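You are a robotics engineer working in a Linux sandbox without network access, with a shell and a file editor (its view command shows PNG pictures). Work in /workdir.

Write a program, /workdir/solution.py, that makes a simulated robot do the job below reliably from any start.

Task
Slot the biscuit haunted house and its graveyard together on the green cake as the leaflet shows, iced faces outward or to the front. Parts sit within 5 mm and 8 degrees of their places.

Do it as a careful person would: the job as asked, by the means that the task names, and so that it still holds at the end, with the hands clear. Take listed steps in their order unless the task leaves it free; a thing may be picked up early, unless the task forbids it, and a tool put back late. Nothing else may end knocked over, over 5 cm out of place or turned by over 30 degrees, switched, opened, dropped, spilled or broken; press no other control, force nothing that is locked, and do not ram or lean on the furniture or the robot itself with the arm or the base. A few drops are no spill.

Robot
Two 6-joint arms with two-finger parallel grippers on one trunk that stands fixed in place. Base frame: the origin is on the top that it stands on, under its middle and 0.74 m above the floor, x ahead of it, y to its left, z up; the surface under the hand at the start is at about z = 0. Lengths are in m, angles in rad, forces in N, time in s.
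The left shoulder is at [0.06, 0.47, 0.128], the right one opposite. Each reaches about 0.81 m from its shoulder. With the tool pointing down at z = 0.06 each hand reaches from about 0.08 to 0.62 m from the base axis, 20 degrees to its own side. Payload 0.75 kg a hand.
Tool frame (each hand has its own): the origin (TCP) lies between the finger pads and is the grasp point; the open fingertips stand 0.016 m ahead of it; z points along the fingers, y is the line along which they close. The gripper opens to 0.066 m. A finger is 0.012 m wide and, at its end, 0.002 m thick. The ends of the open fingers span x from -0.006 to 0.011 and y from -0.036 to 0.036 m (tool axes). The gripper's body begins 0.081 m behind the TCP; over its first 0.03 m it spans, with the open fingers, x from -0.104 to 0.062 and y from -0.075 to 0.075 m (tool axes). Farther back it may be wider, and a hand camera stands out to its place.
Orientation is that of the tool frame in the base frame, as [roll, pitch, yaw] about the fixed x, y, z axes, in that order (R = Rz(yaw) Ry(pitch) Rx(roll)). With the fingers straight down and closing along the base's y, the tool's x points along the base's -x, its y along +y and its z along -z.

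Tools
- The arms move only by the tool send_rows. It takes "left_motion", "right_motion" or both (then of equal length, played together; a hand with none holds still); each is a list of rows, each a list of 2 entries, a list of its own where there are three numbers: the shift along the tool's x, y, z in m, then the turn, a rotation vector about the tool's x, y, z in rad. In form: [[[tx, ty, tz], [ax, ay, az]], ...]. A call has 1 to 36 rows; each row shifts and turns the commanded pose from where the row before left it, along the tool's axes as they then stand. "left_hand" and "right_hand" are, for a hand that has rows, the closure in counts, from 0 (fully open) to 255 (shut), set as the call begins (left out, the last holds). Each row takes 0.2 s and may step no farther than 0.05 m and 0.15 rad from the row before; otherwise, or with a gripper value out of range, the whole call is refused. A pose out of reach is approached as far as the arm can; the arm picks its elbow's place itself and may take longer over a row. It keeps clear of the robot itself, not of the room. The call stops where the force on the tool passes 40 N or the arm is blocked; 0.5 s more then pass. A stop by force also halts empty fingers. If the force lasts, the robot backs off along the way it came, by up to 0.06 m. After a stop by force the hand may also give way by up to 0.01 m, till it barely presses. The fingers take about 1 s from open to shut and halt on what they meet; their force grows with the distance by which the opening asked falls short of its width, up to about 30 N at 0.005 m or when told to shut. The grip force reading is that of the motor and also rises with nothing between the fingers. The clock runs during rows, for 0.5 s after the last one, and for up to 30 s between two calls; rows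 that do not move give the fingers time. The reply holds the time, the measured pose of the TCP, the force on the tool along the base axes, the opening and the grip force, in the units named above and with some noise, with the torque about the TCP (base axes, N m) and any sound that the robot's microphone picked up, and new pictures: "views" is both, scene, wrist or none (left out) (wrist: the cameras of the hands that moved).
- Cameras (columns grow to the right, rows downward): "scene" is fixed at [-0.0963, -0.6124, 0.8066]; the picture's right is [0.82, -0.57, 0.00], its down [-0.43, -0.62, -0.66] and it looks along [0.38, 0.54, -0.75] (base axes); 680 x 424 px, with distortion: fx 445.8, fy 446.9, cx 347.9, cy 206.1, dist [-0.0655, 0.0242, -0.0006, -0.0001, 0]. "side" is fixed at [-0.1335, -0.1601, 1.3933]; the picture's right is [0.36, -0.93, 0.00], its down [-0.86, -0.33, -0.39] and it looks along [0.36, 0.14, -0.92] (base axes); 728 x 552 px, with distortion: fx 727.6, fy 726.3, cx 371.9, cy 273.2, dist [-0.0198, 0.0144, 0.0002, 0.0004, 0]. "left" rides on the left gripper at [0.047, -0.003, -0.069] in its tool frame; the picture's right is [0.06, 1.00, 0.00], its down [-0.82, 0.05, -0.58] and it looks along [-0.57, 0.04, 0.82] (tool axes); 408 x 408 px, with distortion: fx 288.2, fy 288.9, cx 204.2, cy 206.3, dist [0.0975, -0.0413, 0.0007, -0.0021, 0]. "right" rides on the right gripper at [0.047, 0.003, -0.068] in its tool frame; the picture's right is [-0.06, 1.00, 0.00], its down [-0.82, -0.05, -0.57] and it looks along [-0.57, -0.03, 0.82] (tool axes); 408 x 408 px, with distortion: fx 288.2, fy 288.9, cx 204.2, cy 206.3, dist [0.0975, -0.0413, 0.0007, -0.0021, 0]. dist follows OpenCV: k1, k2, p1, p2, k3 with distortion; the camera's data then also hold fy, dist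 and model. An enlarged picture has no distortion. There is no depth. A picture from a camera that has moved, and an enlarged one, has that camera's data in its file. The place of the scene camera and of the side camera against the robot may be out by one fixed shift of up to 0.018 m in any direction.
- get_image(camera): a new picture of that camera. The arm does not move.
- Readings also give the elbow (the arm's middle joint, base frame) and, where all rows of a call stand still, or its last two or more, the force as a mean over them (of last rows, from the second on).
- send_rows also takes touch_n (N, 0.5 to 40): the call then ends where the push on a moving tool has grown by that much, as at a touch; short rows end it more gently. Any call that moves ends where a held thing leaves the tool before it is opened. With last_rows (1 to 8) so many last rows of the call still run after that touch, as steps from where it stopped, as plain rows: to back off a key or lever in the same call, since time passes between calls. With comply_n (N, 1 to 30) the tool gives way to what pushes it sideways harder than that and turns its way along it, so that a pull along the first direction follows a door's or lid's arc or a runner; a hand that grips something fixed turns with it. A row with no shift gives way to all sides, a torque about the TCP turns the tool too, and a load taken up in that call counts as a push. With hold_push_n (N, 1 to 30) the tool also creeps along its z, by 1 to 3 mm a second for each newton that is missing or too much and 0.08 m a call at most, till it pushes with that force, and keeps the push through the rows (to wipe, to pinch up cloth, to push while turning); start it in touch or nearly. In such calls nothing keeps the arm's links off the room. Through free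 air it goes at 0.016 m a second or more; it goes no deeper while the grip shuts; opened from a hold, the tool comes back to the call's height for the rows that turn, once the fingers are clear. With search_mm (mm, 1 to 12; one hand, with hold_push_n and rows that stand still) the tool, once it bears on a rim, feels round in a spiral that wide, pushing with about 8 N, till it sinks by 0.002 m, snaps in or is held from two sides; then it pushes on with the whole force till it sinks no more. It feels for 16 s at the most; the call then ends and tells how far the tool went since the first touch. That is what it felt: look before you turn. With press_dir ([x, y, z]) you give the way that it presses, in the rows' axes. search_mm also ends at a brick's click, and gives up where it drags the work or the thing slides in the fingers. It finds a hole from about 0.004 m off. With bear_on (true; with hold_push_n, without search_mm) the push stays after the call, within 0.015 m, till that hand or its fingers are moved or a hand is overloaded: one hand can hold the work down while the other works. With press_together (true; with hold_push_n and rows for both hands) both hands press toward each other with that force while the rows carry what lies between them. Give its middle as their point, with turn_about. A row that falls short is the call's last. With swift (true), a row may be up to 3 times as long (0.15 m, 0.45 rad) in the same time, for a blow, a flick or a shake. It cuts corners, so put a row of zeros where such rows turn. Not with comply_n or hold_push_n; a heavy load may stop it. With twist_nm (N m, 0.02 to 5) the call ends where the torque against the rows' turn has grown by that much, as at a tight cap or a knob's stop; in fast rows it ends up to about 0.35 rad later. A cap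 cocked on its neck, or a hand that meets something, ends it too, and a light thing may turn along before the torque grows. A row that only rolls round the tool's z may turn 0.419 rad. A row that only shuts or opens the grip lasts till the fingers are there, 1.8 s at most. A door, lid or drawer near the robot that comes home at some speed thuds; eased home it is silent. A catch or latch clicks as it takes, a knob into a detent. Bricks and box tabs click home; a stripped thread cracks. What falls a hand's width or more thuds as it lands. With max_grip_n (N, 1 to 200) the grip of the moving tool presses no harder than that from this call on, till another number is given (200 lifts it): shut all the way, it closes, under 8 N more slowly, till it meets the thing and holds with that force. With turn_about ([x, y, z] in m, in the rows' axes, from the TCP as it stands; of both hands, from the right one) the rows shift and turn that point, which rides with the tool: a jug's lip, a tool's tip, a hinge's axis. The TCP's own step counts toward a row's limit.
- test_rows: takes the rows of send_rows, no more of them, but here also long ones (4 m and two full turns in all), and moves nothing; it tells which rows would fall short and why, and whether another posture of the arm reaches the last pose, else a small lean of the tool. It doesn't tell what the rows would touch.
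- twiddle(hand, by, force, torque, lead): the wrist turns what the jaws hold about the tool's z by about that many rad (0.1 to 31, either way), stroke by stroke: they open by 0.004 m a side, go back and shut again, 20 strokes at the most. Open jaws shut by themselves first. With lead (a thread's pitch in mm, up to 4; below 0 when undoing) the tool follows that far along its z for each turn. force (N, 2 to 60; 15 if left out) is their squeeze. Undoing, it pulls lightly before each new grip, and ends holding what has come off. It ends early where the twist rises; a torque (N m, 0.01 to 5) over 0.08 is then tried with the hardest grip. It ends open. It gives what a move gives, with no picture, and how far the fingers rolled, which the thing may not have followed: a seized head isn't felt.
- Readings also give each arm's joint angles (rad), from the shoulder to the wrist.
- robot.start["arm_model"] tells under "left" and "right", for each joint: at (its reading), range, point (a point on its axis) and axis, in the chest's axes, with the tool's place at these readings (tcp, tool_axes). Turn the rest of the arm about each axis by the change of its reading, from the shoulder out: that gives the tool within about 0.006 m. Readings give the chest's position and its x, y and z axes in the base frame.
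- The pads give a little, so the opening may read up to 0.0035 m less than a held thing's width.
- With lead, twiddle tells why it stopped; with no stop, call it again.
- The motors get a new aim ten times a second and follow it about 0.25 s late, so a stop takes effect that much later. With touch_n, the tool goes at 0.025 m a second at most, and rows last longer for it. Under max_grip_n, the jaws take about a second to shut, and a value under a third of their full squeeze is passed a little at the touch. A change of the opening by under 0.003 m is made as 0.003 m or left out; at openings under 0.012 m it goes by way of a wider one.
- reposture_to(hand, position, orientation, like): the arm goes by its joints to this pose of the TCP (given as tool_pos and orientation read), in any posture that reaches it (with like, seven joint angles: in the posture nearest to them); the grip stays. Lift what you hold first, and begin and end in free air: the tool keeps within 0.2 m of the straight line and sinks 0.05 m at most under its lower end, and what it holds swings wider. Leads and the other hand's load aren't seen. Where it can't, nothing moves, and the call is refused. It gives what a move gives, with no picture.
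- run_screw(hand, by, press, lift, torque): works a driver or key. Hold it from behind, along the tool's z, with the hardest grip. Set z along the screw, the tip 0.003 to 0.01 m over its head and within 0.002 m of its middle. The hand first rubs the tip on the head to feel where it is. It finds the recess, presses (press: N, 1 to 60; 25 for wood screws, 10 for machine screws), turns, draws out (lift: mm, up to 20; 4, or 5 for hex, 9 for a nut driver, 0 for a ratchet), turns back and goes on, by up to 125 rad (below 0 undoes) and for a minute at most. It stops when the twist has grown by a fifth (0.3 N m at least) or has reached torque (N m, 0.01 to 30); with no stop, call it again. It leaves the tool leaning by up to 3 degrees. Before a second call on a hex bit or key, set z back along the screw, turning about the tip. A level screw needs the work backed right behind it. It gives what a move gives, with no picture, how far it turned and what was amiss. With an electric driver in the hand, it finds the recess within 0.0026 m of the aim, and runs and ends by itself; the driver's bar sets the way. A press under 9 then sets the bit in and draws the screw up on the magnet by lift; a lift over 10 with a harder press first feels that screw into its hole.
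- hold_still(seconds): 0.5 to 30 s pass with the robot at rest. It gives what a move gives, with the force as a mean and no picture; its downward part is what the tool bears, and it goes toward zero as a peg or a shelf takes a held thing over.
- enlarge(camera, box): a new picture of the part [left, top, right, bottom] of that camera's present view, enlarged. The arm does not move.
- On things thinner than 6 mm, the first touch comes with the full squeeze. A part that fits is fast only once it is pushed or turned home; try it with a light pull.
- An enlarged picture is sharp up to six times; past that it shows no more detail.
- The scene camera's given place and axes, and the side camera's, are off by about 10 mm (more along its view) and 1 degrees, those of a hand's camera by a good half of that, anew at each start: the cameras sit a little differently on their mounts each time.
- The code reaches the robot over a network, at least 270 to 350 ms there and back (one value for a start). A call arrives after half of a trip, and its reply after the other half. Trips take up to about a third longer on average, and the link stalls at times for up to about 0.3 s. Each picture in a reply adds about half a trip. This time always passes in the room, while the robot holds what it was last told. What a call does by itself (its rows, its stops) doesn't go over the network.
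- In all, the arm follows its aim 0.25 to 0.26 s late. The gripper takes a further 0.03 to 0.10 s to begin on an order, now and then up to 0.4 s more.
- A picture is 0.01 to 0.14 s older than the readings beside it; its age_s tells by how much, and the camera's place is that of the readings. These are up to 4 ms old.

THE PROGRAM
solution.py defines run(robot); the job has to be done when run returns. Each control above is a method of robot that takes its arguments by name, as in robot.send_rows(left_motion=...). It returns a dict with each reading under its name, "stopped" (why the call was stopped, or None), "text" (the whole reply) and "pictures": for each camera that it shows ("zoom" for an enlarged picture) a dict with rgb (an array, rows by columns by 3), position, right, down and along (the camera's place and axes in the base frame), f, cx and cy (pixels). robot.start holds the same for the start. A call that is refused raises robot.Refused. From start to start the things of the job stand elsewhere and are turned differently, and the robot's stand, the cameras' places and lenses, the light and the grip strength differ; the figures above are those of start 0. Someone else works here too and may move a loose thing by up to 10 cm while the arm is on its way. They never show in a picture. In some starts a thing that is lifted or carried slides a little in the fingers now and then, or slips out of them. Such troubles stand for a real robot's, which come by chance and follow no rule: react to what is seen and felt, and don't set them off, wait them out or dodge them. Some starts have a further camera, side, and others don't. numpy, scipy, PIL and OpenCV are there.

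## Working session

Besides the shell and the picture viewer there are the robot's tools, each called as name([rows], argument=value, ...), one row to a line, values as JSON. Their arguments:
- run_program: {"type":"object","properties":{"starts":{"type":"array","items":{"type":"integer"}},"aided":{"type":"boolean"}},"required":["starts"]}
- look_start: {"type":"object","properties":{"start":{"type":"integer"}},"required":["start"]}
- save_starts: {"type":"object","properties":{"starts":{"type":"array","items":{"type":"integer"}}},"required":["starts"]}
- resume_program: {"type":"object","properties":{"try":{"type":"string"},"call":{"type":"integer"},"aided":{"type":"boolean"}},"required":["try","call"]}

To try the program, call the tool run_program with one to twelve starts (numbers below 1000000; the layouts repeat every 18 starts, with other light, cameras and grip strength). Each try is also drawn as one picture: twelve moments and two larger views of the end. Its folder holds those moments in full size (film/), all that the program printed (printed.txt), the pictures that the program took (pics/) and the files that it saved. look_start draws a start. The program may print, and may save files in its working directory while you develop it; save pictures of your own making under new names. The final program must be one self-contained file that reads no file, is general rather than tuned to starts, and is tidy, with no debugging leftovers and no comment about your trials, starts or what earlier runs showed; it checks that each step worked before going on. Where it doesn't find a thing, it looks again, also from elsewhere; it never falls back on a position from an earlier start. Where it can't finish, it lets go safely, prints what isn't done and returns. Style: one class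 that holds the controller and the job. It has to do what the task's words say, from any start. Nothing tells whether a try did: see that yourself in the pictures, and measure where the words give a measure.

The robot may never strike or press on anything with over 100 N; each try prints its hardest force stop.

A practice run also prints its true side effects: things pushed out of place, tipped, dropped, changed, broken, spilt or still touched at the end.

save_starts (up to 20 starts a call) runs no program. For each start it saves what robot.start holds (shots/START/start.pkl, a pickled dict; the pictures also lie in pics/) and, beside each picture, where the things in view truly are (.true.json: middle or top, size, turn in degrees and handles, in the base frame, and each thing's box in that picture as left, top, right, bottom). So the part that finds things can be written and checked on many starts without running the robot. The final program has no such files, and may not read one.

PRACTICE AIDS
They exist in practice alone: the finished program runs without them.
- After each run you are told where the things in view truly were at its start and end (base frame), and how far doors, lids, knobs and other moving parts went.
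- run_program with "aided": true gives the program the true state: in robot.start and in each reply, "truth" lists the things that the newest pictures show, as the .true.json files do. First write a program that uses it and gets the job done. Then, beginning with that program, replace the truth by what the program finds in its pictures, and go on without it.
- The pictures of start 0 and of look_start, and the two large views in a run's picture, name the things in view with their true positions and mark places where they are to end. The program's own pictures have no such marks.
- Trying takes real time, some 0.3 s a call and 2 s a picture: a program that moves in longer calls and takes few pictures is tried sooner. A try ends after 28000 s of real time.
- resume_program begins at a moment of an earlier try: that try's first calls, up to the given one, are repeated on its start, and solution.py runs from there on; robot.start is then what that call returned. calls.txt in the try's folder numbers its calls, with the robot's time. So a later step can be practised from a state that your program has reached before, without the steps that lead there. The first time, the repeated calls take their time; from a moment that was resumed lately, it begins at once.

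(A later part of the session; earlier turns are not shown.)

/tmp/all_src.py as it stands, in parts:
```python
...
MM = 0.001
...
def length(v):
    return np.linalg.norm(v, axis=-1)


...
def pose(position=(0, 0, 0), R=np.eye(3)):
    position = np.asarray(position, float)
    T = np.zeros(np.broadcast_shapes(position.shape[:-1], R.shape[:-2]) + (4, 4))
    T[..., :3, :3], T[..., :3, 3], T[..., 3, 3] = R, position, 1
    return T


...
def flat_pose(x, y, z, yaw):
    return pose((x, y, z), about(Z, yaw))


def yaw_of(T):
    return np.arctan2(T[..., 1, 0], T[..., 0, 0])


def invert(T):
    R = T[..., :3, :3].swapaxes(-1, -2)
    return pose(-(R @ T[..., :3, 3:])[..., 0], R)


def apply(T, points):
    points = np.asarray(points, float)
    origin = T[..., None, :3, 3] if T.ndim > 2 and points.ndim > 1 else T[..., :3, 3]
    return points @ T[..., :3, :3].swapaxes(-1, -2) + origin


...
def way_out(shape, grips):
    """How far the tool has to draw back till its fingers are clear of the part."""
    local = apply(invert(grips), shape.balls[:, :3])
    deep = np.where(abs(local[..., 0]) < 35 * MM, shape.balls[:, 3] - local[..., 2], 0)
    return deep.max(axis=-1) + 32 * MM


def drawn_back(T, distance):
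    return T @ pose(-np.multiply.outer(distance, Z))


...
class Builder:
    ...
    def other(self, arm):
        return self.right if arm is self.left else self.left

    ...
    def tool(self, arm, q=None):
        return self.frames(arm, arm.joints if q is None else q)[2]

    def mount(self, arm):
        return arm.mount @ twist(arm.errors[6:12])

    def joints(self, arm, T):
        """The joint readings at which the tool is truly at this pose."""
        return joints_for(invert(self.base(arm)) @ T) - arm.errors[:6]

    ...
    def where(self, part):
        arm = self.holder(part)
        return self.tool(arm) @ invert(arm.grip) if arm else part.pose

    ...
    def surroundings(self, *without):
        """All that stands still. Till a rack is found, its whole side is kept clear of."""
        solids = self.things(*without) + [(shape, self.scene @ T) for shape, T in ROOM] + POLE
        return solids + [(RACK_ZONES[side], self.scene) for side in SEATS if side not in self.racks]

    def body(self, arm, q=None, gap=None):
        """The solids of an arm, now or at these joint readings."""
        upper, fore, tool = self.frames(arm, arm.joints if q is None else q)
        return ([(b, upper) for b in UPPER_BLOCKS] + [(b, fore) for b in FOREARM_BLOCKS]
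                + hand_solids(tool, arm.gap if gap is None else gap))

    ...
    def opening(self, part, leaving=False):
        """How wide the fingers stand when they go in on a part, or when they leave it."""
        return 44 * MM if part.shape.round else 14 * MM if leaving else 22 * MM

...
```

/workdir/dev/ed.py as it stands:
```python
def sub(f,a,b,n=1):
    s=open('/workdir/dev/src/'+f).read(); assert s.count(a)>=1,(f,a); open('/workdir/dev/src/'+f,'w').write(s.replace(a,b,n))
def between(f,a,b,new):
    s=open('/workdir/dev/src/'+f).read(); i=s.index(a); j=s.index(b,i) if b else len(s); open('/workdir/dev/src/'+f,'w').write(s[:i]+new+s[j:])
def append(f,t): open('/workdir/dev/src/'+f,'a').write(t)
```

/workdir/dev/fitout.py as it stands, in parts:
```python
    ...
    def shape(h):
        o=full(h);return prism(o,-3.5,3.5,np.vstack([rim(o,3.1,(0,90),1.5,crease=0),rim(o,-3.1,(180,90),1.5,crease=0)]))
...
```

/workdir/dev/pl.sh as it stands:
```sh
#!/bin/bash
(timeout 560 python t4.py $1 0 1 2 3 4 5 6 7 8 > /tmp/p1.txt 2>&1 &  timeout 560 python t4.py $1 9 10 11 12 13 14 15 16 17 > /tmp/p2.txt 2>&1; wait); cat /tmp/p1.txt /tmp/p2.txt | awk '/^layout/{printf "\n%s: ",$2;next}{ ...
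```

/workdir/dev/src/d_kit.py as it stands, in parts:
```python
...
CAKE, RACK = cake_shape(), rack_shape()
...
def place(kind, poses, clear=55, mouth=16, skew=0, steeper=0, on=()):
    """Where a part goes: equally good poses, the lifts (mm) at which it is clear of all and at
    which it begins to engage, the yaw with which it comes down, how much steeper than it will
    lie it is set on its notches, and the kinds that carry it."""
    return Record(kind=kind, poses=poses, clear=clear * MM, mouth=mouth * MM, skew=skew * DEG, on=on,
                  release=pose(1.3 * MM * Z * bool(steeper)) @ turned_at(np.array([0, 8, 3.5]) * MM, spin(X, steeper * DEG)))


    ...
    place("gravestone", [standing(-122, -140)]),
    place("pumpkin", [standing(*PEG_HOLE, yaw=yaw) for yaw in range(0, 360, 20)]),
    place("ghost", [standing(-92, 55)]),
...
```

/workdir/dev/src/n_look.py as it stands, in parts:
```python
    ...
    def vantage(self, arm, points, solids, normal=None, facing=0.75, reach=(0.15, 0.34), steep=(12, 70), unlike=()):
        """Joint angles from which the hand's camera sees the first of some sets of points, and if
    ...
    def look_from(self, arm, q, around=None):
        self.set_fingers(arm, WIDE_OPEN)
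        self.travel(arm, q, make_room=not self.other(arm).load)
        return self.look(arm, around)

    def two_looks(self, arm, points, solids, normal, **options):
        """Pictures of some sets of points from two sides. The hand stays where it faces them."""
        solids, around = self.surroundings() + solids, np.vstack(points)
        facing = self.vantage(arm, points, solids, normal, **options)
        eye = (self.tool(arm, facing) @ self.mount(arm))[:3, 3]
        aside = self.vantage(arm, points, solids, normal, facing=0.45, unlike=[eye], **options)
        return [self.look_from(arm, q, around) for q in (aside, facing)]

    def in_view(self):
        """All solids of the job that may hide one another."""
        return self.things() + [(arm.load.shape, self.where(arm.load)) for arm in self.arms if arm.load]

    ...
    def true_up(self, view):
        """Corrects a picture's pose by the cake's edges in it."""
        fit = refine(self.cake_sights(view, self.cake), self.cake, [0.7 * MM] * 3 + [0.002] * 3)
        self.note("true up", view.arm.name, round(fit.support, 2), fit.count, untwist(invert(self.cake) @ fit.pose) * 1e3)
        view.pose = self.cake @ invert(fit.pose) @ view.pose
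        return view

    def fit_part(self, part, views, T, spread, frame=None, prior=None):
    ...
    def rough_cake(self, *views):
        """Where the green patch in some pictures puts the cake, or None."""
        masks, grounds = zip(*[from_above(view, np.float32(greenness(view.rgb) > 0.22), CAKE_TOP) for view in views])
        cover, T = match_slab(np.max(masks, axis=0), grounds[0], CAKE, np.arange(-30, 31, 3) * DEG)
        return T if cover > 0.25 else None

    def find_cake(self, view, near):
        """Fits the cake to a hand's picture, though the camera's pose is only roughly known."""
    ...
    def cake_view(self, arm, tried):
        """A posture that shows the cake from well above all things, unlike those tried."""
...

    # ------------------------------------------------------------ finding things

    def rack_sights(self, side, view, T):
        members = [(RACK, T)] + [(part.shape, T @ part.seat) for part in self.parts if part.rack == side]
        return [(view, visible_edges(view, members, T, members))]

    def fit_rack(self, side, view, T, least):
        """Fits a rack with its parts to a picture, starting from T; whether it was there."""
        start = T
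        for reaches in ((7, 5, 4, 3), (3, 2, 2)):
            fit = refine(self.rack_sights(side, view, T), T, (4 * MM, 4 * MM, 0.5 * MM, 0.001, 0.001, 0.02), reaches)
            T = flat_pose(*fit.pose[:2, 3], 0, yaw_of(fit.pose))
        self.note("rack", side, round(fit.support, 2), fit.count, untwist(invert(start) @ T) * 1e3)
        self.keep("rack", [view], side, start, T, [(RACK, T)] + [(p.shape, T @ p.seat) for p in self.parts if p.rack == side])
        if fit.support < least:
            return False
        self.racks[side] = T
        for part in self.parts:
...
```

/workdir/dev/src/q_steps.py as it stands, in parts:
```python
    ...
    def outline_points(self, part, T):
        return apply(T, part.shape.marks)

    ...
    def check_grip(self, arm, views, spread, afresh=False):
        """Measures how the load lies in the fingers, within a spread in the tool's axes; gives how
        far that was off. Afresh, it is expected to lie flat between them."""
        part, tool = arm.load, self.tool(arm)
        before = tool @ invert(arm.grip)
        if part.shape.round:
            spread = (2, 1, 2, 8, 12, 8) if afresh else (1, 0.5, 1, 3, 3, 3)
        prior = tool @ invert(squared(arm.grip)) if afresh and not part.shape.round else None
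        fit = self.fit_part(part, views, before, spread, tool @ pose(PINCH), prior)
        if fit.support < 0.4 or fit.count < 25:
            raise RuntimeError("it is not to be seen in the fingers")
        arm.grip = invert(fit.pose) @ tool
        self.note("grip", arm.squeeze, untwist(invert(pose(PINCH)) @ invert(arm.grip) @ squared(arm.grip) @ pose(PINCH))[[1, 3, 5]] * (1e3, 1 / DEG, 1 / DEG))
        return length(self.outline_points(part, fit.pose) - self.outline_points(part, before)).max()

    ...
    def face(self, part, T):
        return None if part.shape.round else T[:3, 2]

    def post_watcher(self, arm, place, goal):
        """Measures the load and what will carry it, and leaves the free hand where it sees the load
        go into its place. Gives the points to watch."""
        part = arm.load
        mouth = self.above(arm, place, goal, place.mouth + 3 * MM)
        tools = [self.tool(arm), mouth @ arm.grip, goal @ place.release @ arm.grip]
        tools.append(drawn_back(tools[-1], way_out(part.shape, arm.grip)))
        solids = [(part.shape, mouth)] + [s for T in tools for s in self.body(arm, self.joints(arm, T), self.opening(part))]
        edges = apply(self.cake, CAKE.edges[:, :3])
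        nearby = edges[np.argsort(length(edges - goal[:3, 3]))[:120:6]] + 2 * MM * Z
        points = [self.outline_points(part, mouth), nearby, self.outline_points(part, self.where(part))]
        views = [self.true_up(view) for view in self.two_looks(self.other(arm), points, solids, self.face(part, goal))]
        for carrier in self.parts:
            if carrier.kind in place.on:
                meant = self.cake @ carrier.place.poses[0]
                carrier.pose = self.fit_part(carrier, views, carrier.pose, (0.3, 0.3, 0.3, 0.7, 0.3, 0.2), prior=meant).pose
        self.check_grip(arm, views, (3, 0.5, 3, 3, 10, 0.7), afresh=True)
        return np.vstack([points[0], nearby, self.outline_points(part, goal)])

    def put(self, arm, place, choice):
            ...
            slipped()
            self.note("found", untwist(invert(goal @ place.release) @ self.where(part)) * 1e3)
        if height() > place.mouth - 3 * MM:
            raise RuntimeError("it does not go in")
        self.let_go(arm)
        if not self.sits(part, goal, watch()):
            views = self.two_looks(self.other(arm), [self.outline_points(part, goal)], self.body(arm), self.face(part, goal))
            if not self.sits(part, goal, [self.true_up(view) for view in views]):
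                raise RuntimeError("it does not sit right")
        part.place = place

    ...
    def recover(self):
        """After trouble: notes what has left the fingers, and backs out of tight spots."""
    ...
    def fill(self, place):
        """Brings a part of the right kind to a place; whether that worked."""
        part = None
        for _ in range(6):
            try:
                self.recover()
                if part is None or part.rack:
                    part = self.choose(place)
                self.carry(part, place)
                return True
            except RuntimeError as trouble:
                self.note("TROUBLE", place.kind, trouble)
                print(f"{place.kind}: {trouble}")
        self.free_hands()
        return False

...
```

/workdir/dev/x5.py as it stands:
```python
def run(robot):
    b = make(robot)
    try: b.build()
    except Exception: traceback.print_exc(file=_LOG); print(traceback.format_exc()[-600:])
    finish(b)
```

```bash
cd /workdir/dev && python - <<'E'
from ed import *
between('n_look.py','    def two_looks(','    def in_view(','''    def two_looks(self, arm, points, solids, normal, later=(), **options):
        """Pictures of some sets of points from two sides. The first is made for the last set. The
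        hand stays at the second, which faces the first set, clear of solids that will come later."""
        solids, around = self.surroundings() + solids, np.vstack(points)
        facing = self.vantage(arm, points, solids + list(later), normal, **options)
        eye = (self.tool(arm, facing) @ self.mount(arm))[:3, 3]
        aside = self.vantage(arm, points[::-1], solids, normal, facing=0.45, unlike=[eye], **options)
        return [self.look_from(arm, q, around) for q in (aside, facing)]

''')
sub('n_look.py','''        view.pose = self.cake @ invert(fit.pose) @ view.pose
        return view
''','''        view.pose, view.astray = self.cake @ invert(fit.pose) @ view.pose, fit.count > 30 and fit.support < 0.45
        return view
''')
sub('n_look.py','''    # ------------------------------------------------------------ finding things
''','''    # ------------------------------------------------------------ finding things

    def follow_cake(self, arm):
        """Finds the cake anew, and moves along all that stands on it."""
        tried = []
        for _ in range(4):
            tried.append(self.cake_view(arm, tried))
            view = self.look_from(arm, tried[-1])
            near = self.rough_cake(view)
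            fit = self.find_cake(view, self.cake if near is None else near)
            if fit:
                before, self.cake = self.cake, flat_pose(*fit.pose[:2, 3], self.cake[2, 3], yaw_of(fit.pose))
                for part in self.parts:
                    if part.place:
                        part.pose = self.cake @ invert(before) @ part.pose
                return
''')
sub('q_steps.py','''        if fit.support < 0.4 or fit.count < 25:
''','''        if (fit.count < 25 and afresh) or (fit.count > 8 and fit.support < 0.4):
''')
between('q_steps.py','''        tools = [self.tool(arm), mouth @ arm.grip''','''        for carrier in self.parts:''','''        tools = [mouth @ arm.grip, goal @ place.release @ arm.grip]
        tools.append(drawn_back(tools[-1], way_out(part.shape, arm.grip)))
        later = [(part.shape, mouth)] + [s for T in tools for s in self.body(arm, self.joints(arm, T), self.opening(part))]
        edges = apply(self.cake, CAKE.edges[:, :3])
        nearby = edges[np.argsort(length(edges - goal[:3, 3]))[:120:6]] + 2 * MM * Z
        points = [self.outline_points(part, mouth), nearby, self.outline_points(part, self.where(part))]
        views = self.two_looks(self.other(arm), points, self.body(arm), self.face(part, goal), later)
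        if all([self.true_up(view).astray for view in views]):
            self.follow_cake(self.other(arm))
            raise RuntimeError("the cake is not where it was")
''')
sub('q_steps.py','''                raise RuntimeError("it does not sit right")
''','''                if part.shape.round:
                    part.last, part.pose = part.pose, None
                raise RuntimeError("it does not sit right")
''')
sub('q_steps.py','for _ in range(6):\n            try:\n                self.recover()','for _ in range(8):\n            try:\n                self.recover()')
sub('d_kit.py','for yaw in range(0, 360, 20)]),','for yaw in range(0, 360, 20)], clear=75),')
E
./build.sh x5.py; ./pl.sh pumpkin
```

```text
1918 /workdir/solution.py

0: pump:r1 
1: pump:r1 
2: pump:r2 
3: pump:r1 
4: pump:r1 
5: pump:r1 
6: pump:r1 
7: pump:r1 
8: pump:r7H 
9: pump:l1 
10: pump:r1 
11: pump:r1 
12: pump:l1 
13: pump:r2 
14: pump:r2 
15: pump:l1 
16: pump:r12H 
17: pump:r1 
```

run_program(starts=[73,74,76,78,79,80,82,83,85,86,87,89])

```text
start 73: the program ran to its end; ended at 11 s after 4 calls; force stops 0; side effects: none; picture: runs/049_start73/film.png
truly, at the start (base frame, m): gingerbread house front middle [0.426, 0.37, 0.078], turned -98.0 degrees; gingerbread side wall middle [0.287, 0.453, 0.047], turned -98.0 degrees; gingerbread side wall middle [0.269, 0.331, 0.047], turned -98.0 degrees; split tree biscuit middle [0.361, 0.44, 0.057], turned -98.0 degrees; pointed tree biscuit middle [0.344, 0.322, 0.055], turned -98.0 degrees; ghost biscuit middle [0.196, 0.311, 0.041], turned -98.0 degrees; gravestone biscuit middle [0.223, 0.497, 0.035], turned -98.0 degrees; gravestone biscuit middle [0.214, 0.436, 0.035], turned -98.0 degrees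; gravestone biscuit middle [0.205, 0.374, 0.035], turned -98.0 degrees; plain gingerbread gable middle [0.515, -0.307, 0.078], turned -91.0 degrees; bat biscuit middle [0.35, -0.305, 0.041], turned -91.0 degrees; roof biscuit middle [0.405, -0.306, 0.053], turned -91.0 degrees; roof biscuit middle [0.46, -0.306, 0.053], turned -91.0 degrees; sugar pumpkin middle [0.179, -0.164, 0.023], turned -27.0 degrees; fence biscuit middle [0.295, -0.22, 0.032], turned -91.0 degrees; fence biscuit middle [0.295, -0.313, 0.032], turned -91.0 degrees
truly, at the end (base frame, m): gingerbread house front middle [0.426, 0.37, 0.078], turned -98.0 degrees; gingerbread side wall middle [0.287, 0.453, 0.047], turned -98.0 degrees; gingerbread side wall middle [0.269, 0.331, 0.047], turned -98.0 degrees; split tree biscuit middle [0.361, 0.44, 0.057], turned -98.0 degrees; pointed tree biscuit middle [0.344, 0.322, 0.055], turned -98.0 degrees; ghost biscuit middle [0.196, 0.311, 0.041], turned -98.0 degrees; gravestone biscuit middle [0.223, 0.497, 0.035], turned -98.0 degrees; gravestone biscuit middle [0.214, 0.436, 0.035], turned -98.0 degrees; gravestone biscuit middle [0.205, 0.374, 0.035], turned -98.0 degrees; plain gingerbread gable middle [0.515, -0.307, 0.078], turned -91.0 degrees; bat biscuit middle [0.35, -0.305, 0.041], turned -91.0 degrees; roof biscuit middle [0.405, -0.306, 0.053], turned -91.0 degrees; roof biscuit middle [0.46, -0.306, 0.053], turned -91.0 degrees; sugar pumpkin middle [0.179, -0.164, 0.023], turned -27.0 degrees; fence biscuit middle [0.295, -0.22, 0.032], turned -91.0 degrees; fence biscuit middle [0.295, -0.313, 0.032], turned -91.0 degrees
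  return _methods._mean(a, axis=axis, dtype=dtype,
  ret = um.true_divide(
view
    return q[np.argmin(length((q - np.median(q, axis=0)) * weights))]
             ~~~~~~~~~^^^^^^^^^^^^^^^^^^^^^^^^^^^^^^^^^^^^^^^^^^^^^^
    return _wrapfunc(a, 'argmin', axis=axis, out=out, **kwds)
    return bound(*args, **kwds)
ValueError: attempt to get argmin of an empty sequence

calls 4 pics 0 robot s 4 all s 4 cpu 1

start 74: the program ran to its end; ended at 8 s after 4 calls; force stops 0; side effects: none; picture: runs/049_start74/film.png
truly, at the start (base frame, m): gingerbread house front middle [0.415, 0.509, 0.078], turned -95.0 degrees; gingerbread side wall middle [0.271, 0.585, 0.047], turned -95.0 degrees; gingerbread side wall middle [0.26, 0.461, 0.047], turned -95.0 degrees; split tree biscuit middle [0.346, 0.576, 0.057], turned -95.0 degrees; pointed tree biscuit middle [0.335, 0.457, 0.055], turned -95.0 degrees; ghost biscuit middle [0.188, 0.438, 0.041], turned -95.0 degrees; gravestone biscuit middle [0.205, 0.625, 0.035], turned -95.0 degrees; gravestone biscuit middle [0.199, 0.563, 0.035], turned -95.0 degrees; gravestone biscuit middle [0.194, 0.501, 0.035], turned -95.0 degrees; plain gingerbread gable middle [0.341, -0.196, 0.078], turned -87.0 degrees; bat biscuit middle [0.176, -0.204, 0.041], turned -87.0 degrees; roof biscuit middle [0.231, -0.201, 0.053], turned -87.0 degrees; roof biscuit middle [0.286, -0.199, 0.053], turned -87.0 degrees; sugar pumpkin middle [0.552, -0.148, 0.023], turned 56.0 degrees; fence biscuit middle [0.118, -0.121, 0.032], turned -87.0 degrees; fence biscuit middle [0.122, -0.214, 0.032], turned -87.0 degrees
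truly, at the end (base frame, m): gingerbread house front middle [0.415, 0.509, 0.078], turned -95.0 degrees; gingerbread side wall middle [0.271, 0.585, 0.047], turned -95.0 degrees; gingerbread side wall middle [0.26, 0.461, 0.047], turned -95.0 degrees; split tree biscuit middle [0.346, 0.576, 0.057], turned -95.0 degrees; pointed tree biscuit middle [0.335, 0.457, 0.055], turned -95.0 degrees; ghost biscuit middle [0.188, 0.438, 0.041], turned -95.0 degrees; gravestone biscuit middle [0.205, 0.625, 0.035], turned -95.0 degrees; gravestone biscuit middle [0.199, 0.563, 0.035], turned -95.0 degrees; gravestone biscuit middle [0.194, 0.501, 0.035], turned -95.0 degrees; plain gingerbread gable middle [0.341, -0.196, 0.078], turned -87.0 degrees; bat biscuit middle [0.176, -0.204, 0.041], turned -87.0 degrees; roof biscuit middle [0.231, -0.201, 0.053], turned -87.0 degrees; roof biscuit middle [0.286, -0.199, 0.053], turned -87.0 degrees; sugar pumpkin middle [0.552, -0.148, 0.023], turned 56.0 degrees; fence biscuit middle [0.118, -0.121, 0.032], turned -87.0 degrees; fence biscuit middle [0.122, -0.214, 0.032], turned -87.0 degrees
  return _methods._mean(a, axis=axis, dtype=dtype,
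  ret = um.true_divide(
view
    return q[np.argmin(length((q - np.median(q, axis=0)) * weights))]
             ~~~~~~~~~^^^^^^^^^^^^^^^^^^^^^^^^^^^^^^^^^^^^^^^^^^^^^^
    return _wrapfunc(a, 'argmin', axis=axis, out=out, **kwds)
    return bound(*args, **kwds)
ValueError: attempt to get argmin of an empty sequence

calls 4 pics 0 robot s 4 all s 4 cpu 1

start 76: the program ran to its end; ended at 11 s after 4 calls; force stops 0; side effects: none; picture: runs/049_start76/film.png
truly, at the start (base frame, m): gingerbread house front middle [0.44, 0.359, 0.078], turned -90.0 degrees; gingerbread side wall middle [0.29, 0.421, 0.047], turned -90.0 degrees; gingerbread side wall middle [0.29, 0.297, 0.047], turned -90.0 degrees; split tree biscuit middle [0.365, 0.419, 0.057], turned -90.0 degrees; pointed tree biscuit middle [0.365, 0.299, 0.055], turned -90.0 degrees; ghost biscuit middle [0.22, 0.267, 0.041], turned -90.0 degrees; gravestone biscuit middle [0.22, 0.455, 0.035], turned -90.0 degrees; gravestone biscuit middle [0.22, 0.393, 0.035], turned -90.0 degrees; gravestone biscuit middle [0.22, 0.331, 0.035], turned -90.0 degrees; plain gingerbread gable middle [0.45, -0.27, 0.078], turned -90.0 degrees; bat biscuit middle [0.285, -0.27, 0.041], turned -90.0 degrees; roof biscuit middle [0.34, -0.27, 0.053], turned -90.0 degrees; roof biscuit middle [0.395, -0.27, 0.053], turned -90.0 degrees; sugar pumpkin middle [0.225, -0.46, 0.023], turned 39.0 degrees; fence biscuit middle [0.23, -0.185, 0.032], turned -90.0 degrees; fence biscuit middle [0.23, -0.278, 0.032], turned -90.0 degrees
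truly, at the end (base frame, m): gingerbread house front middle [0.44, 0.359, 0.078], turned -90.0 degrees; gingerbread side wall middle [0.29, 0.421, 0.047], turned -90.0 degrees; gingerbread side wall middle [0.29, 0.297, 0.047], turned -90.0 degrees; split tree biscuit middle [0.365, 0.419, 0.057], turned -90.0 degrees; pointed tree biscuit middle [0.365, 0.299, 0.055], turned -90.0 degrees; ghost biscuit middle [0.22, 0.267, 0.041], turned -90.0 degrees; gravestone biscuit middle [0.22, 0.455, 0.035], turned -90.0 degrees; gravestone biscuit middle [0.22, 0.393, 0.035], turned -90.0 degrees; gravestone biscuit middle [0.22, 0.331, 0.035], turned -90.0 degrees; plain gingerbread gable middle [0.45, -0.27, 0.078], turned -90.0 degrees; bat biscuit middle [0.285, -0.27, 0.041], turned -90.0 degrees; roof biscuit middle [0.34, -0.27, 0.053], turned -90.0 degrees; roof biscuit middle [0.395, -0.27, 0.053], turned -90.0 degrees; sugar pumpkin middle [0.225, -0.46, 0.023], turned 39.0 degrees; fence biscuit middle [0.23, -0.185, 0.032], turned -90.0 degrees; fence biscuit middle [0.23, -0.278, 0.032], turned -90.0 degrees
  return _methods._mean(a, axis=axis, dtype=dtype,
  ret = um.true_divide(
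view
    return q[np.argmin(length((q - np.median(q, axis=0)) * weights))]
             ~~~~~~~~~^^^^^^^^^^^^^^^^^^^^^^^^^^^^^^^^^^^^^^^^^^^^^^
    return _wrapfunc(a, 'argmin', axis=axis, out=out, **kwds)
    return bound(*args, **kwds)
ValueError: attempt to get argmin of an empty sequence

calls 4 pics 0 robot s 4 all s 4 cpu 1

start 78: the program ran to its end; ended at 12 s after 4 calls; force stops 0; side effects: none; picture: runs/049_start78/film.png
truly, at the start (base frame, m): gingerbread house front middle [0.426, 0.371, 0.078], turned -89.0 degrees; gingerbread side wall middle [0.275, 0.431, 0.047], turned -89.0 degrees; gingerbread side wall middle [0.277, 0.307, 0.047], turned -89.0 degrees; split tree biscuit middle [0.35, 0.43, 0.057], turned -89.0 degrees; pointed tree biscuit middle [0.352, 0.31, 0.055], turned -89.0 degrees; ghost biscuit middle [0.207, 0.277, 0.041], turned -89.0 degrees; gravestone biscuit middle [0.205, 0.465, 0.035], turned -89.0 degrees; gravestone biscuit middle [0.206, 0.403, 0.035], turned -89.0 degrees; gravestone biscuit middle [0.206, 0.341, 0.035], turned -89.0 degrees; plain gingerbread gable middle [0.45, -0.27, 0.078], turned -90.0 degrees; bat biscuit middle [0.285, -0.27, 0.041], turned -90.0 degrees; roof biscuit middle [0.34, -0.27, 0.053], turned -90.0 degrees; roof biscuit middle [0.395, -0.27, 0.053], turned -90.0 degrees; sugar pumpkin middle [0.252, -0.434, 0.023], turned 173.0 degrees; fence biscuit middle [0.23, -0.185, 0.032], turned -90.0 degrees; fence biscuit middle [0.23, -0.278, 0.032], turned -90.0 degrees
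truly, at the end (base frame, m): gingerbread house front middle [0.426, 0.371, 0.078], turned -89.0 degrees; gingerbread side wall middle [0.275, 0.431, 0.047], turned -89.0 degrees; gingerbread side wall middle [0.277, 0.307, 0.047], turned -89.0 degrees; split tree biscuit middle [0.35, 0.43, 0.057], turned -89.0 degrees; pointed tree biscuit middle [0.352, 0.31, 0.055], turned -89.0 degrees; ghost biscuit middle [0.207, 0.277, 0.041], turned -89.0 degrees; gravestone biscuit middle [0.205, 0.465, 0.035], turned -89.0 degrees; gravestone biscuit middle [0.206, 0.403, 0.035], turned -89.0 degrees; gravestone biscuit middle [0.206, 0.341, 0.035], turned -89.0 degrees; plain gingerbread gable middle [0.45, -0.27, 0.078], turned -90.0 degrees; bat biscuit middle [0.285, -0.27, 0.041], turned -90.0 degrees; roof biscuit middle [0.34, -0.27, 0.053], turned -90.0 degrees; roof biscuit middle [0.395, -0.27, 0.053], turned -90.0 degrees; sugar pumpkin middle [0.252, -0.434, 0.023], turned 173.0 degrees; fence biscuit middle [0.23, -0.185, 0.032], turned -90.0 degrees; fence biscuit middle [0.23, -0.278, 0.032], turned -90.0 degrees
  return _methods._mean(a, axis=axis, dtype=dtype,
  ret = um.true_divide(
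view
    return q[np.argmin(length((q - np.median(q, axis=0)) * weights))]
             ~~~~~~~~~^^^^^^^^^^^^^^^^^^^^^^^^^^^^^^^^^^^^^^^^^^^^^^
    return _wrapfunc(a, 'argmin', axis=axis, out=out, **kwds)
    return bound(*args, **kwds)
ValueError: attempt to get argmin of an empty sequence

calls 4 pics 0 robot s 6 all s 6 cpu 1

start 79: the program ran to its end; ended at 10 s after 4 calls; force stops 0; side effects: none; picture: runs/049_start79/film.png
truly, at the start (base frame, m): gingerbread house front middle [0.427, 0.371, 0.078], turned -84.0 degrees; gingerbread side wall middle [0.272, 0.417, 0.047], turned -84.0 degrees; gingerbread side wall middle [0.284, 0.294, 0.047], turned -84.0 degrees; split tree biscuit middle [0.347, 0.423, 0.057], turned -84.0 degrees; pointed tree biscuit middle [0.359, 0.303, 0.055], turned -84.0 degrees; ghost biscuit middle [0.218, 0.257, 0.041], turned -84.0 degrees; gravestone biscuit middle [0.199, 0.444, 0.035], turned -84.0 degrees; gravestone biscuit middle [0.205, 0.382, 0.035], turned -84.0 degrees; gravestone biscuit middle [0.211, 0.321, 0.035], turned -84.0 degrees; plain gingerbread gable middle [0.515, -0.356, 0.078], turned -91.0 degrees; bat biscuit middle [0.35, -0.353, 0.041], turned -91.0 degrees; roof biscuit middle [0.405, -0.354, 0.053], turned -91.0 degrees; roof biscuit middle [0.46, -0.355, 0.053], turned -91.0 degrees; sugar pumpkin middle [0.052, -0.099, 0.023], turned 41.0 degrees; fence biscuit middle [0.297, -0.267, 0.032], turned -91.0 degrees; fence biscuit middle [0.295, -0.36, 0.032], turned -91.0 degrees
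truly, at the end (base frame, m): gingerbread house front middle [0.427, 0.371, 0.078], turned -84.0 degrees; gingerbread side wall middle [0.272, 0.417, 0.047], turned -84.0 degrees; gingerbread side wall middle [0.284, 0.294, 0.047], turned -84.0 degrees; split tree biscuit middle [0.347, 0.423, 0.057], turned -84.0 degrees; pointed tree biscuit middle [0.359, 0.303, 0.055], turned -84.0 degrees; ghost biscuit middle [0.218, 0.257, 0.041], turned -84.0 degrees; gravestone biscuit middle [0.199, 0.444, 0.035], turned -84.0 degrees; gravestone biscuit middle [0.205, 0.382, 0.035], turned -84.0 degrees; gravestone biscuit middle [0.211, 0.321, 0.035], turned -84.0 degrees; plain gingerbread gable middle [0.515, -0.356, 0.078], turned -91.0 degrees; bat biscuit middle [0.35, -0.353, 0.041], turned -91.0 degrees; roof biscuit middle [0.405, -0.354, 0.053], turned -91.0 degrees; roof biscuit middle [0.46, -0.355, 0.053], turned -91.0 degrees; sugar pumpkin middle [0.052, -0.099, 0.023], turned 41.0 degrees; fence biscuit middle [0.297, -0.267, 0.032], turned -91.0 degrees; fence biscuit middle [0.295, -0.36, 0.032], turned -91.0 degrees
  return _methods._mean(a, axis=axis, dtype=dtype,
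  ret = um.true_divide(
view
    return q[np.argmin(length((q - np.median(q, axis=0)) * weights))]
             ~~~~~~~~~^^^^^^^^^^^^^^^^^^^^^^^^^^^^^^^^^^^^^^^^^^^^^^
    return _wrapfunc(a, 'argmin', axis=axis, out=out, **kwds)
    return bound(*args, **kwds)
ValueError: attempt to get argmin of an empty sequence

calls 4 pics 0 robot s 5 all s 6 cpu 1

start 80: the program ran to its end; ended at 13 s after 5 calls; force stops 0; side effects: none; picture: runs/049_start80/film.png
truly, at the start (base frame, m): gingerbread house front middle [0.442, 0.475, 0.078], turned -93.0 degrees; gingerbread side wall middle [0.295, 0.544, 0.047], turned -93.0 degrees; gingerbread side wall middle [0.289, 0.42, 0.047], turned -93.0 degrees; split tree biscuit middle [0.37, 0.538, 0.057], turned -93.0 degrees; pointed tree biscuit middle [0.364, 0.418, 0.055], turned -93.0 degrees; ghost biscuit middle [0.218, 0.393, 0.041], turned -93.0 degrees; gravestone biscuit middle [0.227, 0.581, 0.035], turned -93.0 degrees; gravestone biscuit middle [0.224, 0.519, 0.035], turned -93.0 degrees; gravestone biscuit middle [0.221, 0.457, 0.035], turned -93.0 degrees; plain gingerbread gable middle [0.382, -0.164, 0.078], turned -76.0 degrees; bat biscuit middle [0.222, -0.205, 0.041], turned -76.0 degrees; roof biscuit middle [0.275, -0.192, 0.053], turned -76.0 degrees; roof biscuit middle [0.329, -0.178, 0.053], turned -76.0 degrees; sugar pumpkin middle [0.241, -0.376, 0.018], turned 147.0 degrees; fence biscuit middle [0.148, -0.137, 0.032], turned -76.0 degrees; fence biscuit middle [0.171, -0.227, 0.032], turned -76.0 degrees
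truly, at the end (base frame, m): gingerbread house front middle [0.442, 0.475, 0.078], turned -93.0 degrees; gingerbread side wall middle [0.295, 0.544, 0.047], turned -93.0 degrees; gingerbread side wall middle [0.289, 0.42, 0.047], turned -93.0 degrees; split tree biscuit middle [0.37, 0.538, 0.057], turned -93.0 degrees; pointed tree biscuit middle [0.364, 0.418, 0.055], turned -93.0 degrees; ghost biscuit middle [0.218, 0.393, 0.041], turned -93.0 degrees; gravestone biscuit middle [0.227, 0.581, 0.035], turned -93.0 degrees; gravestone biscuit middle [0.224, 0.519, 0.035], turned -93.0 degrees; gravestone biscuit middle [0.221, 0.457, 0.035], turned -93.0 degrees; plain gingerbread gable middle [0.382, -0.164, 0.078], turned -76.0 degrees; bat biscuit middle [0.222, -0.205, 0.041], turned -76.0 degrees; roof biscuit middle [0.275, -0.192, 0.053], turned -76.0 degrees; roof biscuit middle [0.329, -0.178, 0.053], turned -76.0 degrees; sugar pumpkin middle [0.241, -0.376, 0.018], turned 147.0 degrees; fence biscuit middle [0.148, -0.137, 0.032], turned -76.0 degrees; fence biscuit middle [0.171, -0.227, 0.032], turned -76.0 degrees
  return _methods._mean(a, axis=axis, dtype=dtype,
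  ret = um.true_divide(
view
    return q[np.argmin(length((q - np.median(q, axis=0)) * weights))]
             ~~~~~~~~~^^^^^^^^^^^^^^^^^^^^^^^^^^^^^^^^^^^^^^^^^^^^^^
    return _wrapfunc(a, 'argmin', axis=axis, out=out, **kwds)
    return bound(*args, **kwds)
ValueError: attempt to get argmin of an empty sequence

calls 5 pics 0 robot s 6 all s 6 cpu 1

start 82: the program ran to its end; ended at 10 s after 4 calls; force stops 0; side effects: none; picture: runs/049_start82/film.png
truly, at the start (base frame, m): gingerbread house front middle [0.43, 0.385, 0.078], turned -81.0 degrees; gingerbread side wall middle [0.272, 0.422, 0.047], turned -81.0 degrees; gingerbread side wall middle [0.291, 0.3, 0.047], turned -81.0 degrees; split tree biscuit middle [0.346, 0.432, 0.057], turned -81.0 degrees; pointed tree biscuit middle [0.365, 0.314, 0.055], turned -81.0 degrees; ghost biscuit middle [0.227, 0.259, 0.041], turned -81.0 degrees; gravestone biscuit middle [0.197, 0.445, 0.035], turned -81.0 degrees; gravestone biscuit middle [0.207, 0.384, 0.035], turned -81.0 degrees; gravestone biscuit middle [0.217, 0.322, 0.035], turned -81.0 degrees; plain gingerbread gable middle [0.474, -0.35, 0.078], turned -87.0 degrees; bat biscuit middle [0.309, -0.359, 0.041], turned -87.0 degrees; roof biscuit middle [0.364, -0.356, 0.053], turned -87.0 degrees; roof biscuit middle [0.419, -0.353, 0.053], turned -87.0 degrees; sugar pumpkin middle [0.097, -0.108, 0.023], turned -31.0 degrees; fence biscuit middle [0.249, -0.277, 0.032], turned -87.0 degrees; fence biscuit middle [0.255, -0.37, 0.032], turned -87.0 degrees
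truly, at the end (base frame, m): gingerbread house front middle [0.43, 0.385, 0.078], turned -81.0 degrees; gingerbread side wall middle [0.272, 0.422, 0.047], turned -81.0 degrees; gingerbread side wall middle [0.291, 0.3, 0.047], turned -81.0 degrees; split tree biscuit middle [0.346, 0.432, 0.057], turned -81.0 degrees; pointed tree biscuit middle [0.365, 0.314, 0.055], turned -81.0 degrees; ghost biscuit middle [0.227, 0.259, 0.041], turned -81.0 degrees; gravestone biscuit middle [0.197, 0.445, 0.035], turned -81.0 degrees; gravestone biscuit middle [0.207, 0.384, 0.035], turned -81.0 degrees; gravestone biscuit middle [0.217, 0.322, 0.035], turned -81.0 degrees; plain gingerbread gable middle [0.474, -0.35, 0.078], turned -87.0 degrees; bat biscuit middle [0.309, -0.359, 0.041], turned -87.0 degrees; roof biscuit middle [0.364, -0.356, 0.053], turned -87.0 degrees; roof biscuit middle [0.419, -0.353, 0.053], turned -87.0 degrees; sugar pumpkin middle [0.097, -0.108, 0.023], turned -31.0 degrees; fence biscuit middle [0.249, -0.277, 0.032], turned -87.0 degrees; fence biscuit middle [0.255, -0.37, 0.032], turned -87.0 degrees
  return _methods._mean(a, axis=axis, dtype=dtype,
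  ret = um.true_divide(
view
    return q[np.argmin(length((q - np.median(q, axis=0)) * weights))]
             ~~~~~~~~~^^^^^^^^^^^^^^^^^^^^^^^^^^^^^^^^^^^^^^^^^^^^^^
    return _wrapfunc(a, 'argmin', axis=axis, out=out, **kwds)
    return bound(*args, **kwds)
ValueError: attempt to get argmin of an empty sequence

calls 4 pics 0 robot s 4 all s 4 cpu 1

start 83: the program ran to its end; ended at 12 s after 4 calls; force stops 0; side effects: none; picture: runs/049_start83/film.png
truly, at the start (base frame, m): gingerbread house front middle [0.441, 0.385, 0.078], turned -88.0 degrees; gingerbread side wall middle [0.288, 0.441, 0.047], turned -88.0 degrees; gingerbread side wall middle [0.293, 0.317, 0.047], turned -88.0 degrees; split tree biscuit middle [0.363, 0.442, 0.057], turned -88.0 degrees; pointed tree biscuit middle [0.368, 0.322, 0.055], turned -88.0 degrees; ghost biscuit middle [0.224, 0.284, 0.041], turned -88.0 degrees; gravestone biscuit middle [0.217, 0.472, 0.035], turned -88.0 degrees; gravestone biscuit middle [0.219, 0.41, 0.035], turned -88.0 degrees; gravestone biscuit middle [0.222, 0.348, 0.035], turned -88.0 degrees; plain gingerbread gable middle [0.442, -0.262, 0.078], turned -93.0 degrees; bat biscuit middle [0.278, -0.254, 0.041], turned -93.0 degrees; roof biscuit middle [0.333, -0.257, 0.053], turned -93.0 degrees; roof biscuit middle [0.388, -0.259, 0.053], turned -93.0 degrees; sugar pumpkin middle [0.081, -0.192, 0.023], turned -122.0 degrees; fence biscuit middle [0.227, -0.167, 0.032], turned -93.0 degrees; fence biscuit middle [0.222, -0.26, 0.032], turned -93.0 degrees
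truly, at the end (base frame, m): gingerbread house front middle [0.441, 0.385, 0.078], turned -88.0 degrees; gingerbread side wall middle [0.288, 0.441, 0.047], turned -88.0 degrees; gingerbread side wall middle [0.293, 0.317, 0.047], turned -88.0 degrees; split tree biscuit middle [0.363, 0.442, 0.057], turned -88.0 degrees; pointed tree biscuit middle [0.368, 0.322, 0.055], turned -88.0 degrees; ghost biscuit middle [0.224, 0.284, 0.041], turned -88.0 degrees; gravestone biscuit middle [0.217, 0.472, 0.035], turned -88.0 degrees; gravestone biscuit middle [0.219, 0.41, 0.035], turned -88.0 degrees; gravestone biscuit middle [0.222, 0.348, 0.035], turned -88.0 degrees; plain gingerbread gable middle [0.442, -0.262, 0.078], turned -93.0 degrees; bat biscuit middle [0.278, -0.254, 0.041], turned -93.0 degrees; roof biscuit middle [0.333, -0.257, 0.053], turned -93.0 degrees; roof biscuit middle [0.388, -0.259, 0.053], turned -93.0 degrees; sugar pumpkin middle [0.081, -0.192, 0.023], turned -122.0 degrees; fence biscuit middle [0.227, -0.167, 0.032], turned -93.0 degrees; fence biscuit middle [0.222, -0.26, 0.032], turned -93.0 degrees
  return _methods._mean(a, axis=axis, dtype=dtype,
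  ret = um.true_divide(
view
    return q[np.argmin(length((q - np.median(q, axis=0)) * weights))]
             ~~~~~~~~~^^^^^^^^^^^^^^^^^^^^^^^^^^^^^^^^^^^^^^^^^^^^^^
    return _wrapfunc(a, 'argmin', axis=axis, out=out, **kwds)
    return bound(*args, **kwds)
ValueError: attempt to get argmin of an empty sequence

calls 4 pics 0 robot s 6 all s 6 cpu 1

start 85: the program ran to its end; ended at 12 s after 4 calls; force stops 0; side effects: none; picture: runs/049_start85/film.png
truly, at the start (base frame, m): gingerbread house front middle [0.435, 0.523, 0.078], turned -83.0 degrees; gingerbread side wall middle [0.278, 0.566, 0.047], turned -83.0 degrees; gingerbread side wall middle [0.294, 0.443, 0.047], turned -83.0 degrees; split tree biscuit middle [0.353, 0.573, 0.057], turned -83.0 degrees; pointed tree biscuit middle [0.368, 0.454, 0.055], turned -83.0 degrees; ghost biscuit middle [0.228, 0.405, 0.041], turned -83.0 degrees; gravestone biscuit middle [0.205, 0.591, 0.035], turned -83.0 degrees; gravestone biscuit middle [0.212, 0.53, 0.035], turned -83.0 degrees; gravestone biscuit middle [0.22, 0.468, 0.035], turned -83.0 degrees; plain gingerbread gable middle [0.45, -0.17, 0.078], turned -90.0 degrees; bat biscuit middle [0.285, -0.17, 0.041], turned -90.0 degrees; roof biscuit middle [0.34, -0.17, 0.053], turned -90.0 degrees; roof biscuit middle [0.395, -0.17, 0.053], turned -90.0 degrees; sugar pumpkin middle [0.332, -0.349, 0.023], turned -36.0 degrees; fence biscuit middle [0.23, -0.085, 0.032], turned -90.0 degrees; fence biscuit middle [0.23, -0.178, 0.032], turned -90.0 degrees
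truly, at the end (base frame, m): gingerbread house front middle [0.435, 0.523, 0.078], turned -83.0 degrees; gingerbread side wall middle [0.278, 0.566, 0.047], turned -83.0 degrees; gingerbread side wall middle [0.294, 0.443, 0.047], turned -83.0 degrees; split tree biscuit middle [0.353, 0.573, 0.057], turned -83.0 degrees; pointed tree biscuit middle [0.368, 0.454, 0.055], turned -83.0 degrees; ghost biscuit middle [0.228, 0.405, 0.041], turned -83.0 degrees; gravestone biscuit middle [0.205, 0.591, 0.035], turned -83.0 degrees; gravestone biscuit middle [0.212, 0.53, 0.035], turned -83.0 degrees; gravestone biscuit middle [0.22, 0.468, 0.035], turned -83.0 degrees; plain gingerbread gable middle [0.45, -0.17, 0.078], turned -90.0 degrees; bat biscuit middle [0.285, -0.17, 0.041], turned -90.0 degrees; roof biscuit middle [0.34, -0.17, 0.053], turned -90.0 degrees; roof biscuit middle [0.395, -0.17, 0.053], turned -90.0 degrees; sugar pumpkin middle [0.332, -0.349, 0.023], turned -36.0 degrees; fence biscuit middle [0.23, -0.085, 0.032], turned -90.0 degrees; fence biscuit middle [0.23, -0.178, 0.032], turned -90.0 degrees
  return _methods._mean(a, axis=axis, dtype=dtype,
  ret = um.true_divide(
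view
    return q[np.argmin(length((q - np.median(q, axis=0)) * weights))]
             ~~~~~~~~~^^^^^^^^^^^^^^^^^^^^^^^^^^^^^^^^^^^^^^^^^^^^^^
    return _wrapfunc(a, 'argmin', axis=axis, out=out, **kwds)
    return bound(*args, **kwds)
ValueError: attempt to get argmin of an empty sequence

calls 4 pics 0 robot s 6 all s 6 cpu 1

start 86: the program ran to its end; ended at 7 s after 4 calls; force stops 0; side effects: none; picture: runs/049_start86/film.png
truly, at the start (base frame, m): gingerbread house front middle [0.424, 0.461, 0.078], turned -89.0 degrees; gingerbread side wall middle [0.273, 0.521, 0.047], turned -89.0 degrees; gingerbread side wall middle [0.275, 0.397, 0.047], turned -89.0 degrees; split tree biscuit middle [0.348, 0.52, 0.057], turned -89.0 degrees; pointed tree biscuit middle [0.35, 0.4, 0.055], turned -89.0 degrees; ghost biscuit middle [0.205, 0.366, 0.041], turned -89.0 degrees; gravestone biscuit middle [0.203, 0.554, 0.035], turned -89.0 degrees; gravestone biscuit middle [0.203, 0.492, 0.035], turned -89.0 degrees; gravestone biscuit middle [0.204, 0.43, 0.035], turned -89.0 degrees; plain gingerbread gable middle [0.388, -0.229, 0.078], turned -91.0 degrees; bat biscuit middle [0.223, -0.226, 0.041], turned -91.0 degrees; roof biscuit middle [0.278, -0.227, 0.053], turned -91.0 degrees; roof biscuit middle [0.333, -0.228, 0.053], turned -91.0 degrees; sugar pumpkin middle [0.553, -0.242, 0.023], turned -162.0 degrees; fence biscuit middle [0.17, -0.139, 0.032], turned -91.0 degrees; fence biscuit middle [0.168, -0.232, 0.032], turned -91.0 degrees
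truly, at the end (base frame, m): gingerbread house front middle [0.424, 0.461, 0.078], turned -89.0 degrees; gingerbread side wall middle [0.273, 0.521, 0.047], turned -89.0 degrees; gingerbread side wall middle [0.275, 0.397, 0.047], turned -89.0 degrees; split tree biscuit middle [0.348, 0.52, 0.057], turned -89.0 degrees; pointed tree biscuit middle [0.35, 0.4, 0.055], turned -89.0 degrees; ghost biscuit middle [0.205, 0.366, 0.041], turned -89.0 degrees; gravestone biscuit middle [0.203, 0.554, 0.035], turned -89.0 degrees; gravestone biscuit middle [0.203, 0.492, 0.035], turned -89.0 degrees; gravestone biscuit middle [0.204, 0.43, 0.035], turned -89.0 degrees; plain gingerbread gable middle [0.388, -0.229, 0.078], turned -91.0 degrees; bat biscuit middle [0.223, -0.226, 0.041], turned -91.0 degrees; roof biscuit middle [0.278, -0.227, 0.053], turned -91.0 degrees; roof biscuit middle [0.333, -0.228, 0.053], turned -91.0 degrees; sugar pumpkin middle [0.553, -0.242, 0.023], turned -162.0 degrees; fence biscuit middle [0.17, -0.139, 0.032], turned -91.0 degrees; fence biscuit middle [0.168, -0.232, 0.032], turned -91.0 degrees
  return _methods._mean(a, axis=axis, dtype=dtype,
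  ret = um.true_divide(
view
    return q[np.argmin(length((q - np.median(q, axis=0)) * weights))]
             ~~~~~~~~~^^^^^^^^^^^^^^^^^^^^^^^^^^^^^^^^^^^^^^^^^^^^^^
    return _wrapfunc(a, 'argmin', axis=axis, out=out, **kwds)
    return bound(*args, **kwds)
ValueError: attempt to get argmin of an empty sequence

calls 4 pics 0 robot s 4 all s 4 cpu 1

start 87: the program ran to its end; ended at 14 s after 5 calls; force stops 0; side effects: none; picture: runs/049_start87/film.png
truly, at the start (base frame, m): gingerbread house front middle [0.407, 0.485, 0.078], turned -87.0 degrees; gingerbread side wall middle [0.254, 0.54, 0.047], turned -87.0 degrees; gingerbread side wall middle [0.26, 0.416, 0.047], turned -87.0 degrees; split tree biscuit middle [0.329, 0.541, 0.057], turned -87.0 degrees; pointed tree biscuit middle [0.335, 0.422, 0.055], turned -87.0 degrees; ghost biscuit middle [0.192, 0.382, 0.041], turned -87.0 degrees; gravestone biscuit middle [0.182, 0.57, 0.035], turned -87.0 degrees; gravestone biscuit middle [0.185, 0.508, 0.035], turned -87.0 degrees; gravestone biscuit middle [0.189, 0.446, 0.035], turned -87.0 degrees; plain gingerbread gable middle [0.462, -0.208, 0.078], turned -92.0 degrees; bat biscuit middle [0.298, -0.201, 0.041], turned -92.0 degrees; roof biscuit middle [0.353, -0.204, 0.053], turned -92.0 degrees; roof biscuit middle [0.408, -0.206, 0.053], turned -92.0 degrees; sugar pumpkin middle [0.069, -0.161, 0.023], turned 105.0 degrees; fence biscuit middle [0.246, -0.114, 0.032], turned -92.0 degrees; fence biscuit middle [0.242, -0.207, 0.032], turned -92.0 degrees
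truly, at the end (base frame, m): gingerbread house front middle [0.407, 0.485, 0.078], turned -87.0 degrees; gingerbread side wall middle [0.254, 0.54, 0.047], turned -87.0 degrees; gingerbread side wall middle [0.26, 0.416, 0.047], turned -87.0 degrees; split tree biscuit middle [0.329, 0.541, 0.057], turned -87.0 degrees; pointed tree biscuit middle [0.335, 0.422, 0.055], turned -87.0 degrees; ghost biscuit middle [0.192, 0.382, 0.041], turned -87.0 degrees; gravestone biscuit middle [0.182, 0.57, 0.035], turned -87.0 degrees; gravestone biscuit middle [0.185, 0.508, 0.035], turned -87.0 degrees; gravestone biscuit middle [0.189, 0.446, 0.035], turned -87.0 degrees; plain gingerbread gable middle [0.462, -0.208, 0.078], turned -92.0 degrees; bat biscuit middle [0.298, -0.201, 0.041], turned -92.0 degrees; roof biscuit middle [0.353, -0.204, 0.053], turned -92.0 degrees; roof biscuit middle [0.408, -0.206, 0.053], turned -92.0 degrees; sugar pumpkin middle [0.069, -0.161, 0.023], turned 105.0 degrees; fence biscuit middle [0.246, -0.114, 0.032], turned -92.0 degrees; fence biscuit middle [0.242, -0.207, 0.032], turned -92.0 degrees
  return _methods._mean(a, axis=axis, dtype=dtype,
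  ret = um.true_divide(
view
    return q[np.argmin(length((q - np.median(q, axis=0)) * weights))]
             ~~~~~~~~~^^^^^^^^^^^^^^^^^^^^^^^^^^^^^^^^^^^^^^^^^^^^^^
    return _wrapfunc(a, 'argmin', axis=axis, out=out, **kwds)
    return bound(*args, **kwds)
ValueError: attempt to get argmin of an empty sequence

calls 5 pics 0 robot s 9 all s 9 cpu 1

start 89: the program ran to its end; ended at 11 s after 4 calls; force stops 0; side effects: none; picture: runs/049_start89/film.png
truly, at the start (base frame, m): gingerbread house front middle [0.47, 0.365, 0.078], turned -87.0 degrees; gingerbread side wall middle [0.317, 0.42, 0.047], turned -87.0 degrees; gingerbread side wall middle [0.323, 0.296, 0.047], turned -87.0 degrees; split tree biscuit middle [0.392, 0.421, 0.057], turned -87.0 degrees; pointed tree biscuit middle [0.398, 0.301, 0.055], turned -87.0 degrees; ghost biscuit middle [0.255, 0.262, 0.041], turned -87.0 degrees; gravestone biscuit middle [0.245, 0.45, 0.035], turned -87.0 degrees; gravestone biscuit middle [0.249, 0.388, 0.035], turned -87.0 degrees; gravestone biscuit middle [0.252, 0.326, 0.035], turned -87.0 degrees; plain gingerbread gable middle [0.437, -0.376, 0.078], turned -95.0 degrees; bat biscuit middle [0.272, -0.361, 0.041], turned -95.0 degrees; roof biscuit middle [0.327, -0.366, 0.053], turned -95.0 degrees; roof biscuit middle [0.382, -0.371, 0.053], turned -95.0 degrees; sugar pumpkin middle [0.133, -0.326, 0.023], turned 157.0 degrees; fence biscuit middle [0.225, -0.272, 0.032], turned -95.0 degrees; fence biscuit middle [0.217, -0.364, 0.032], turned -95.0 degrees
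truly, at the end (base frame, m): gingerbread house front middle [0.47, 0.365, 0.078], turned -87.0 degrees; gingerbread side wall middle [0.317, 0.42, 0.047], turned -87.0 degrees; gingerbread side wall middle [0.323, 0.296, 0.047], turned -87.0 degrees; split tree biscuit middle [0.392, 0.421, 0.057], turned -87.0 degrees; pointed tree biscuit middle [0.398, 0.301, 0.055], turned -87.0 degrees; ghost biscuit middle [0.255, 0.262, 0.041], turned -87.0 degrees; gravestone biscuit middle [0.245, 0.45, 0.035], turned -87.0 degrees; gravestone biscuit middle [0.249, 0.388, 0.035], turned -87.0 degrees; gravestone biscuit middle [0.252, 0.326, 0.035], turned -87.0 degrees; plain gingerbread gable middle [0.437, -0.376, 0.078], turned -95.0 degrees; bat biscuit middle [0.272, -0.361, 0.041], turned -95.0 degrees; roof biscuit middle [0.327, -0.366, 0.053], turned -95.0 degrees; roof biscuit middle [0.382, -0.371, 0.053], turned -95.0 degrees; sugar pumpkin middle [0.133, -0.326, 0.023], turned 157.0 degrees; fence biscuit middle [0.225, -0.272, 0.032], turned -95.0 degrees; fence biscuit middle [0.217, -0.364, 0.032], turned -95.0 degrees
  return _methods._mean(a, axis=axis, dtype=dtype,
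  ret = um.true_divide(
view
    return q[np.argmin(length((q - np.median(q, axis=0)) * weights))]
             ~~~~~~~~~^^^^^^^^^^^^^^^^^^^^^^^^^^^^^^^^^^^^^^^^^^^^^^
    return _wrapfunc(a, 'argmin', axis=axis, out=out, **kwds)
    return bound(*args, **kwds)
ValueError: attempt to get argmin of an empty sequence

calls 4 pics 0 robot s 6 all s 6 cpu 1
```

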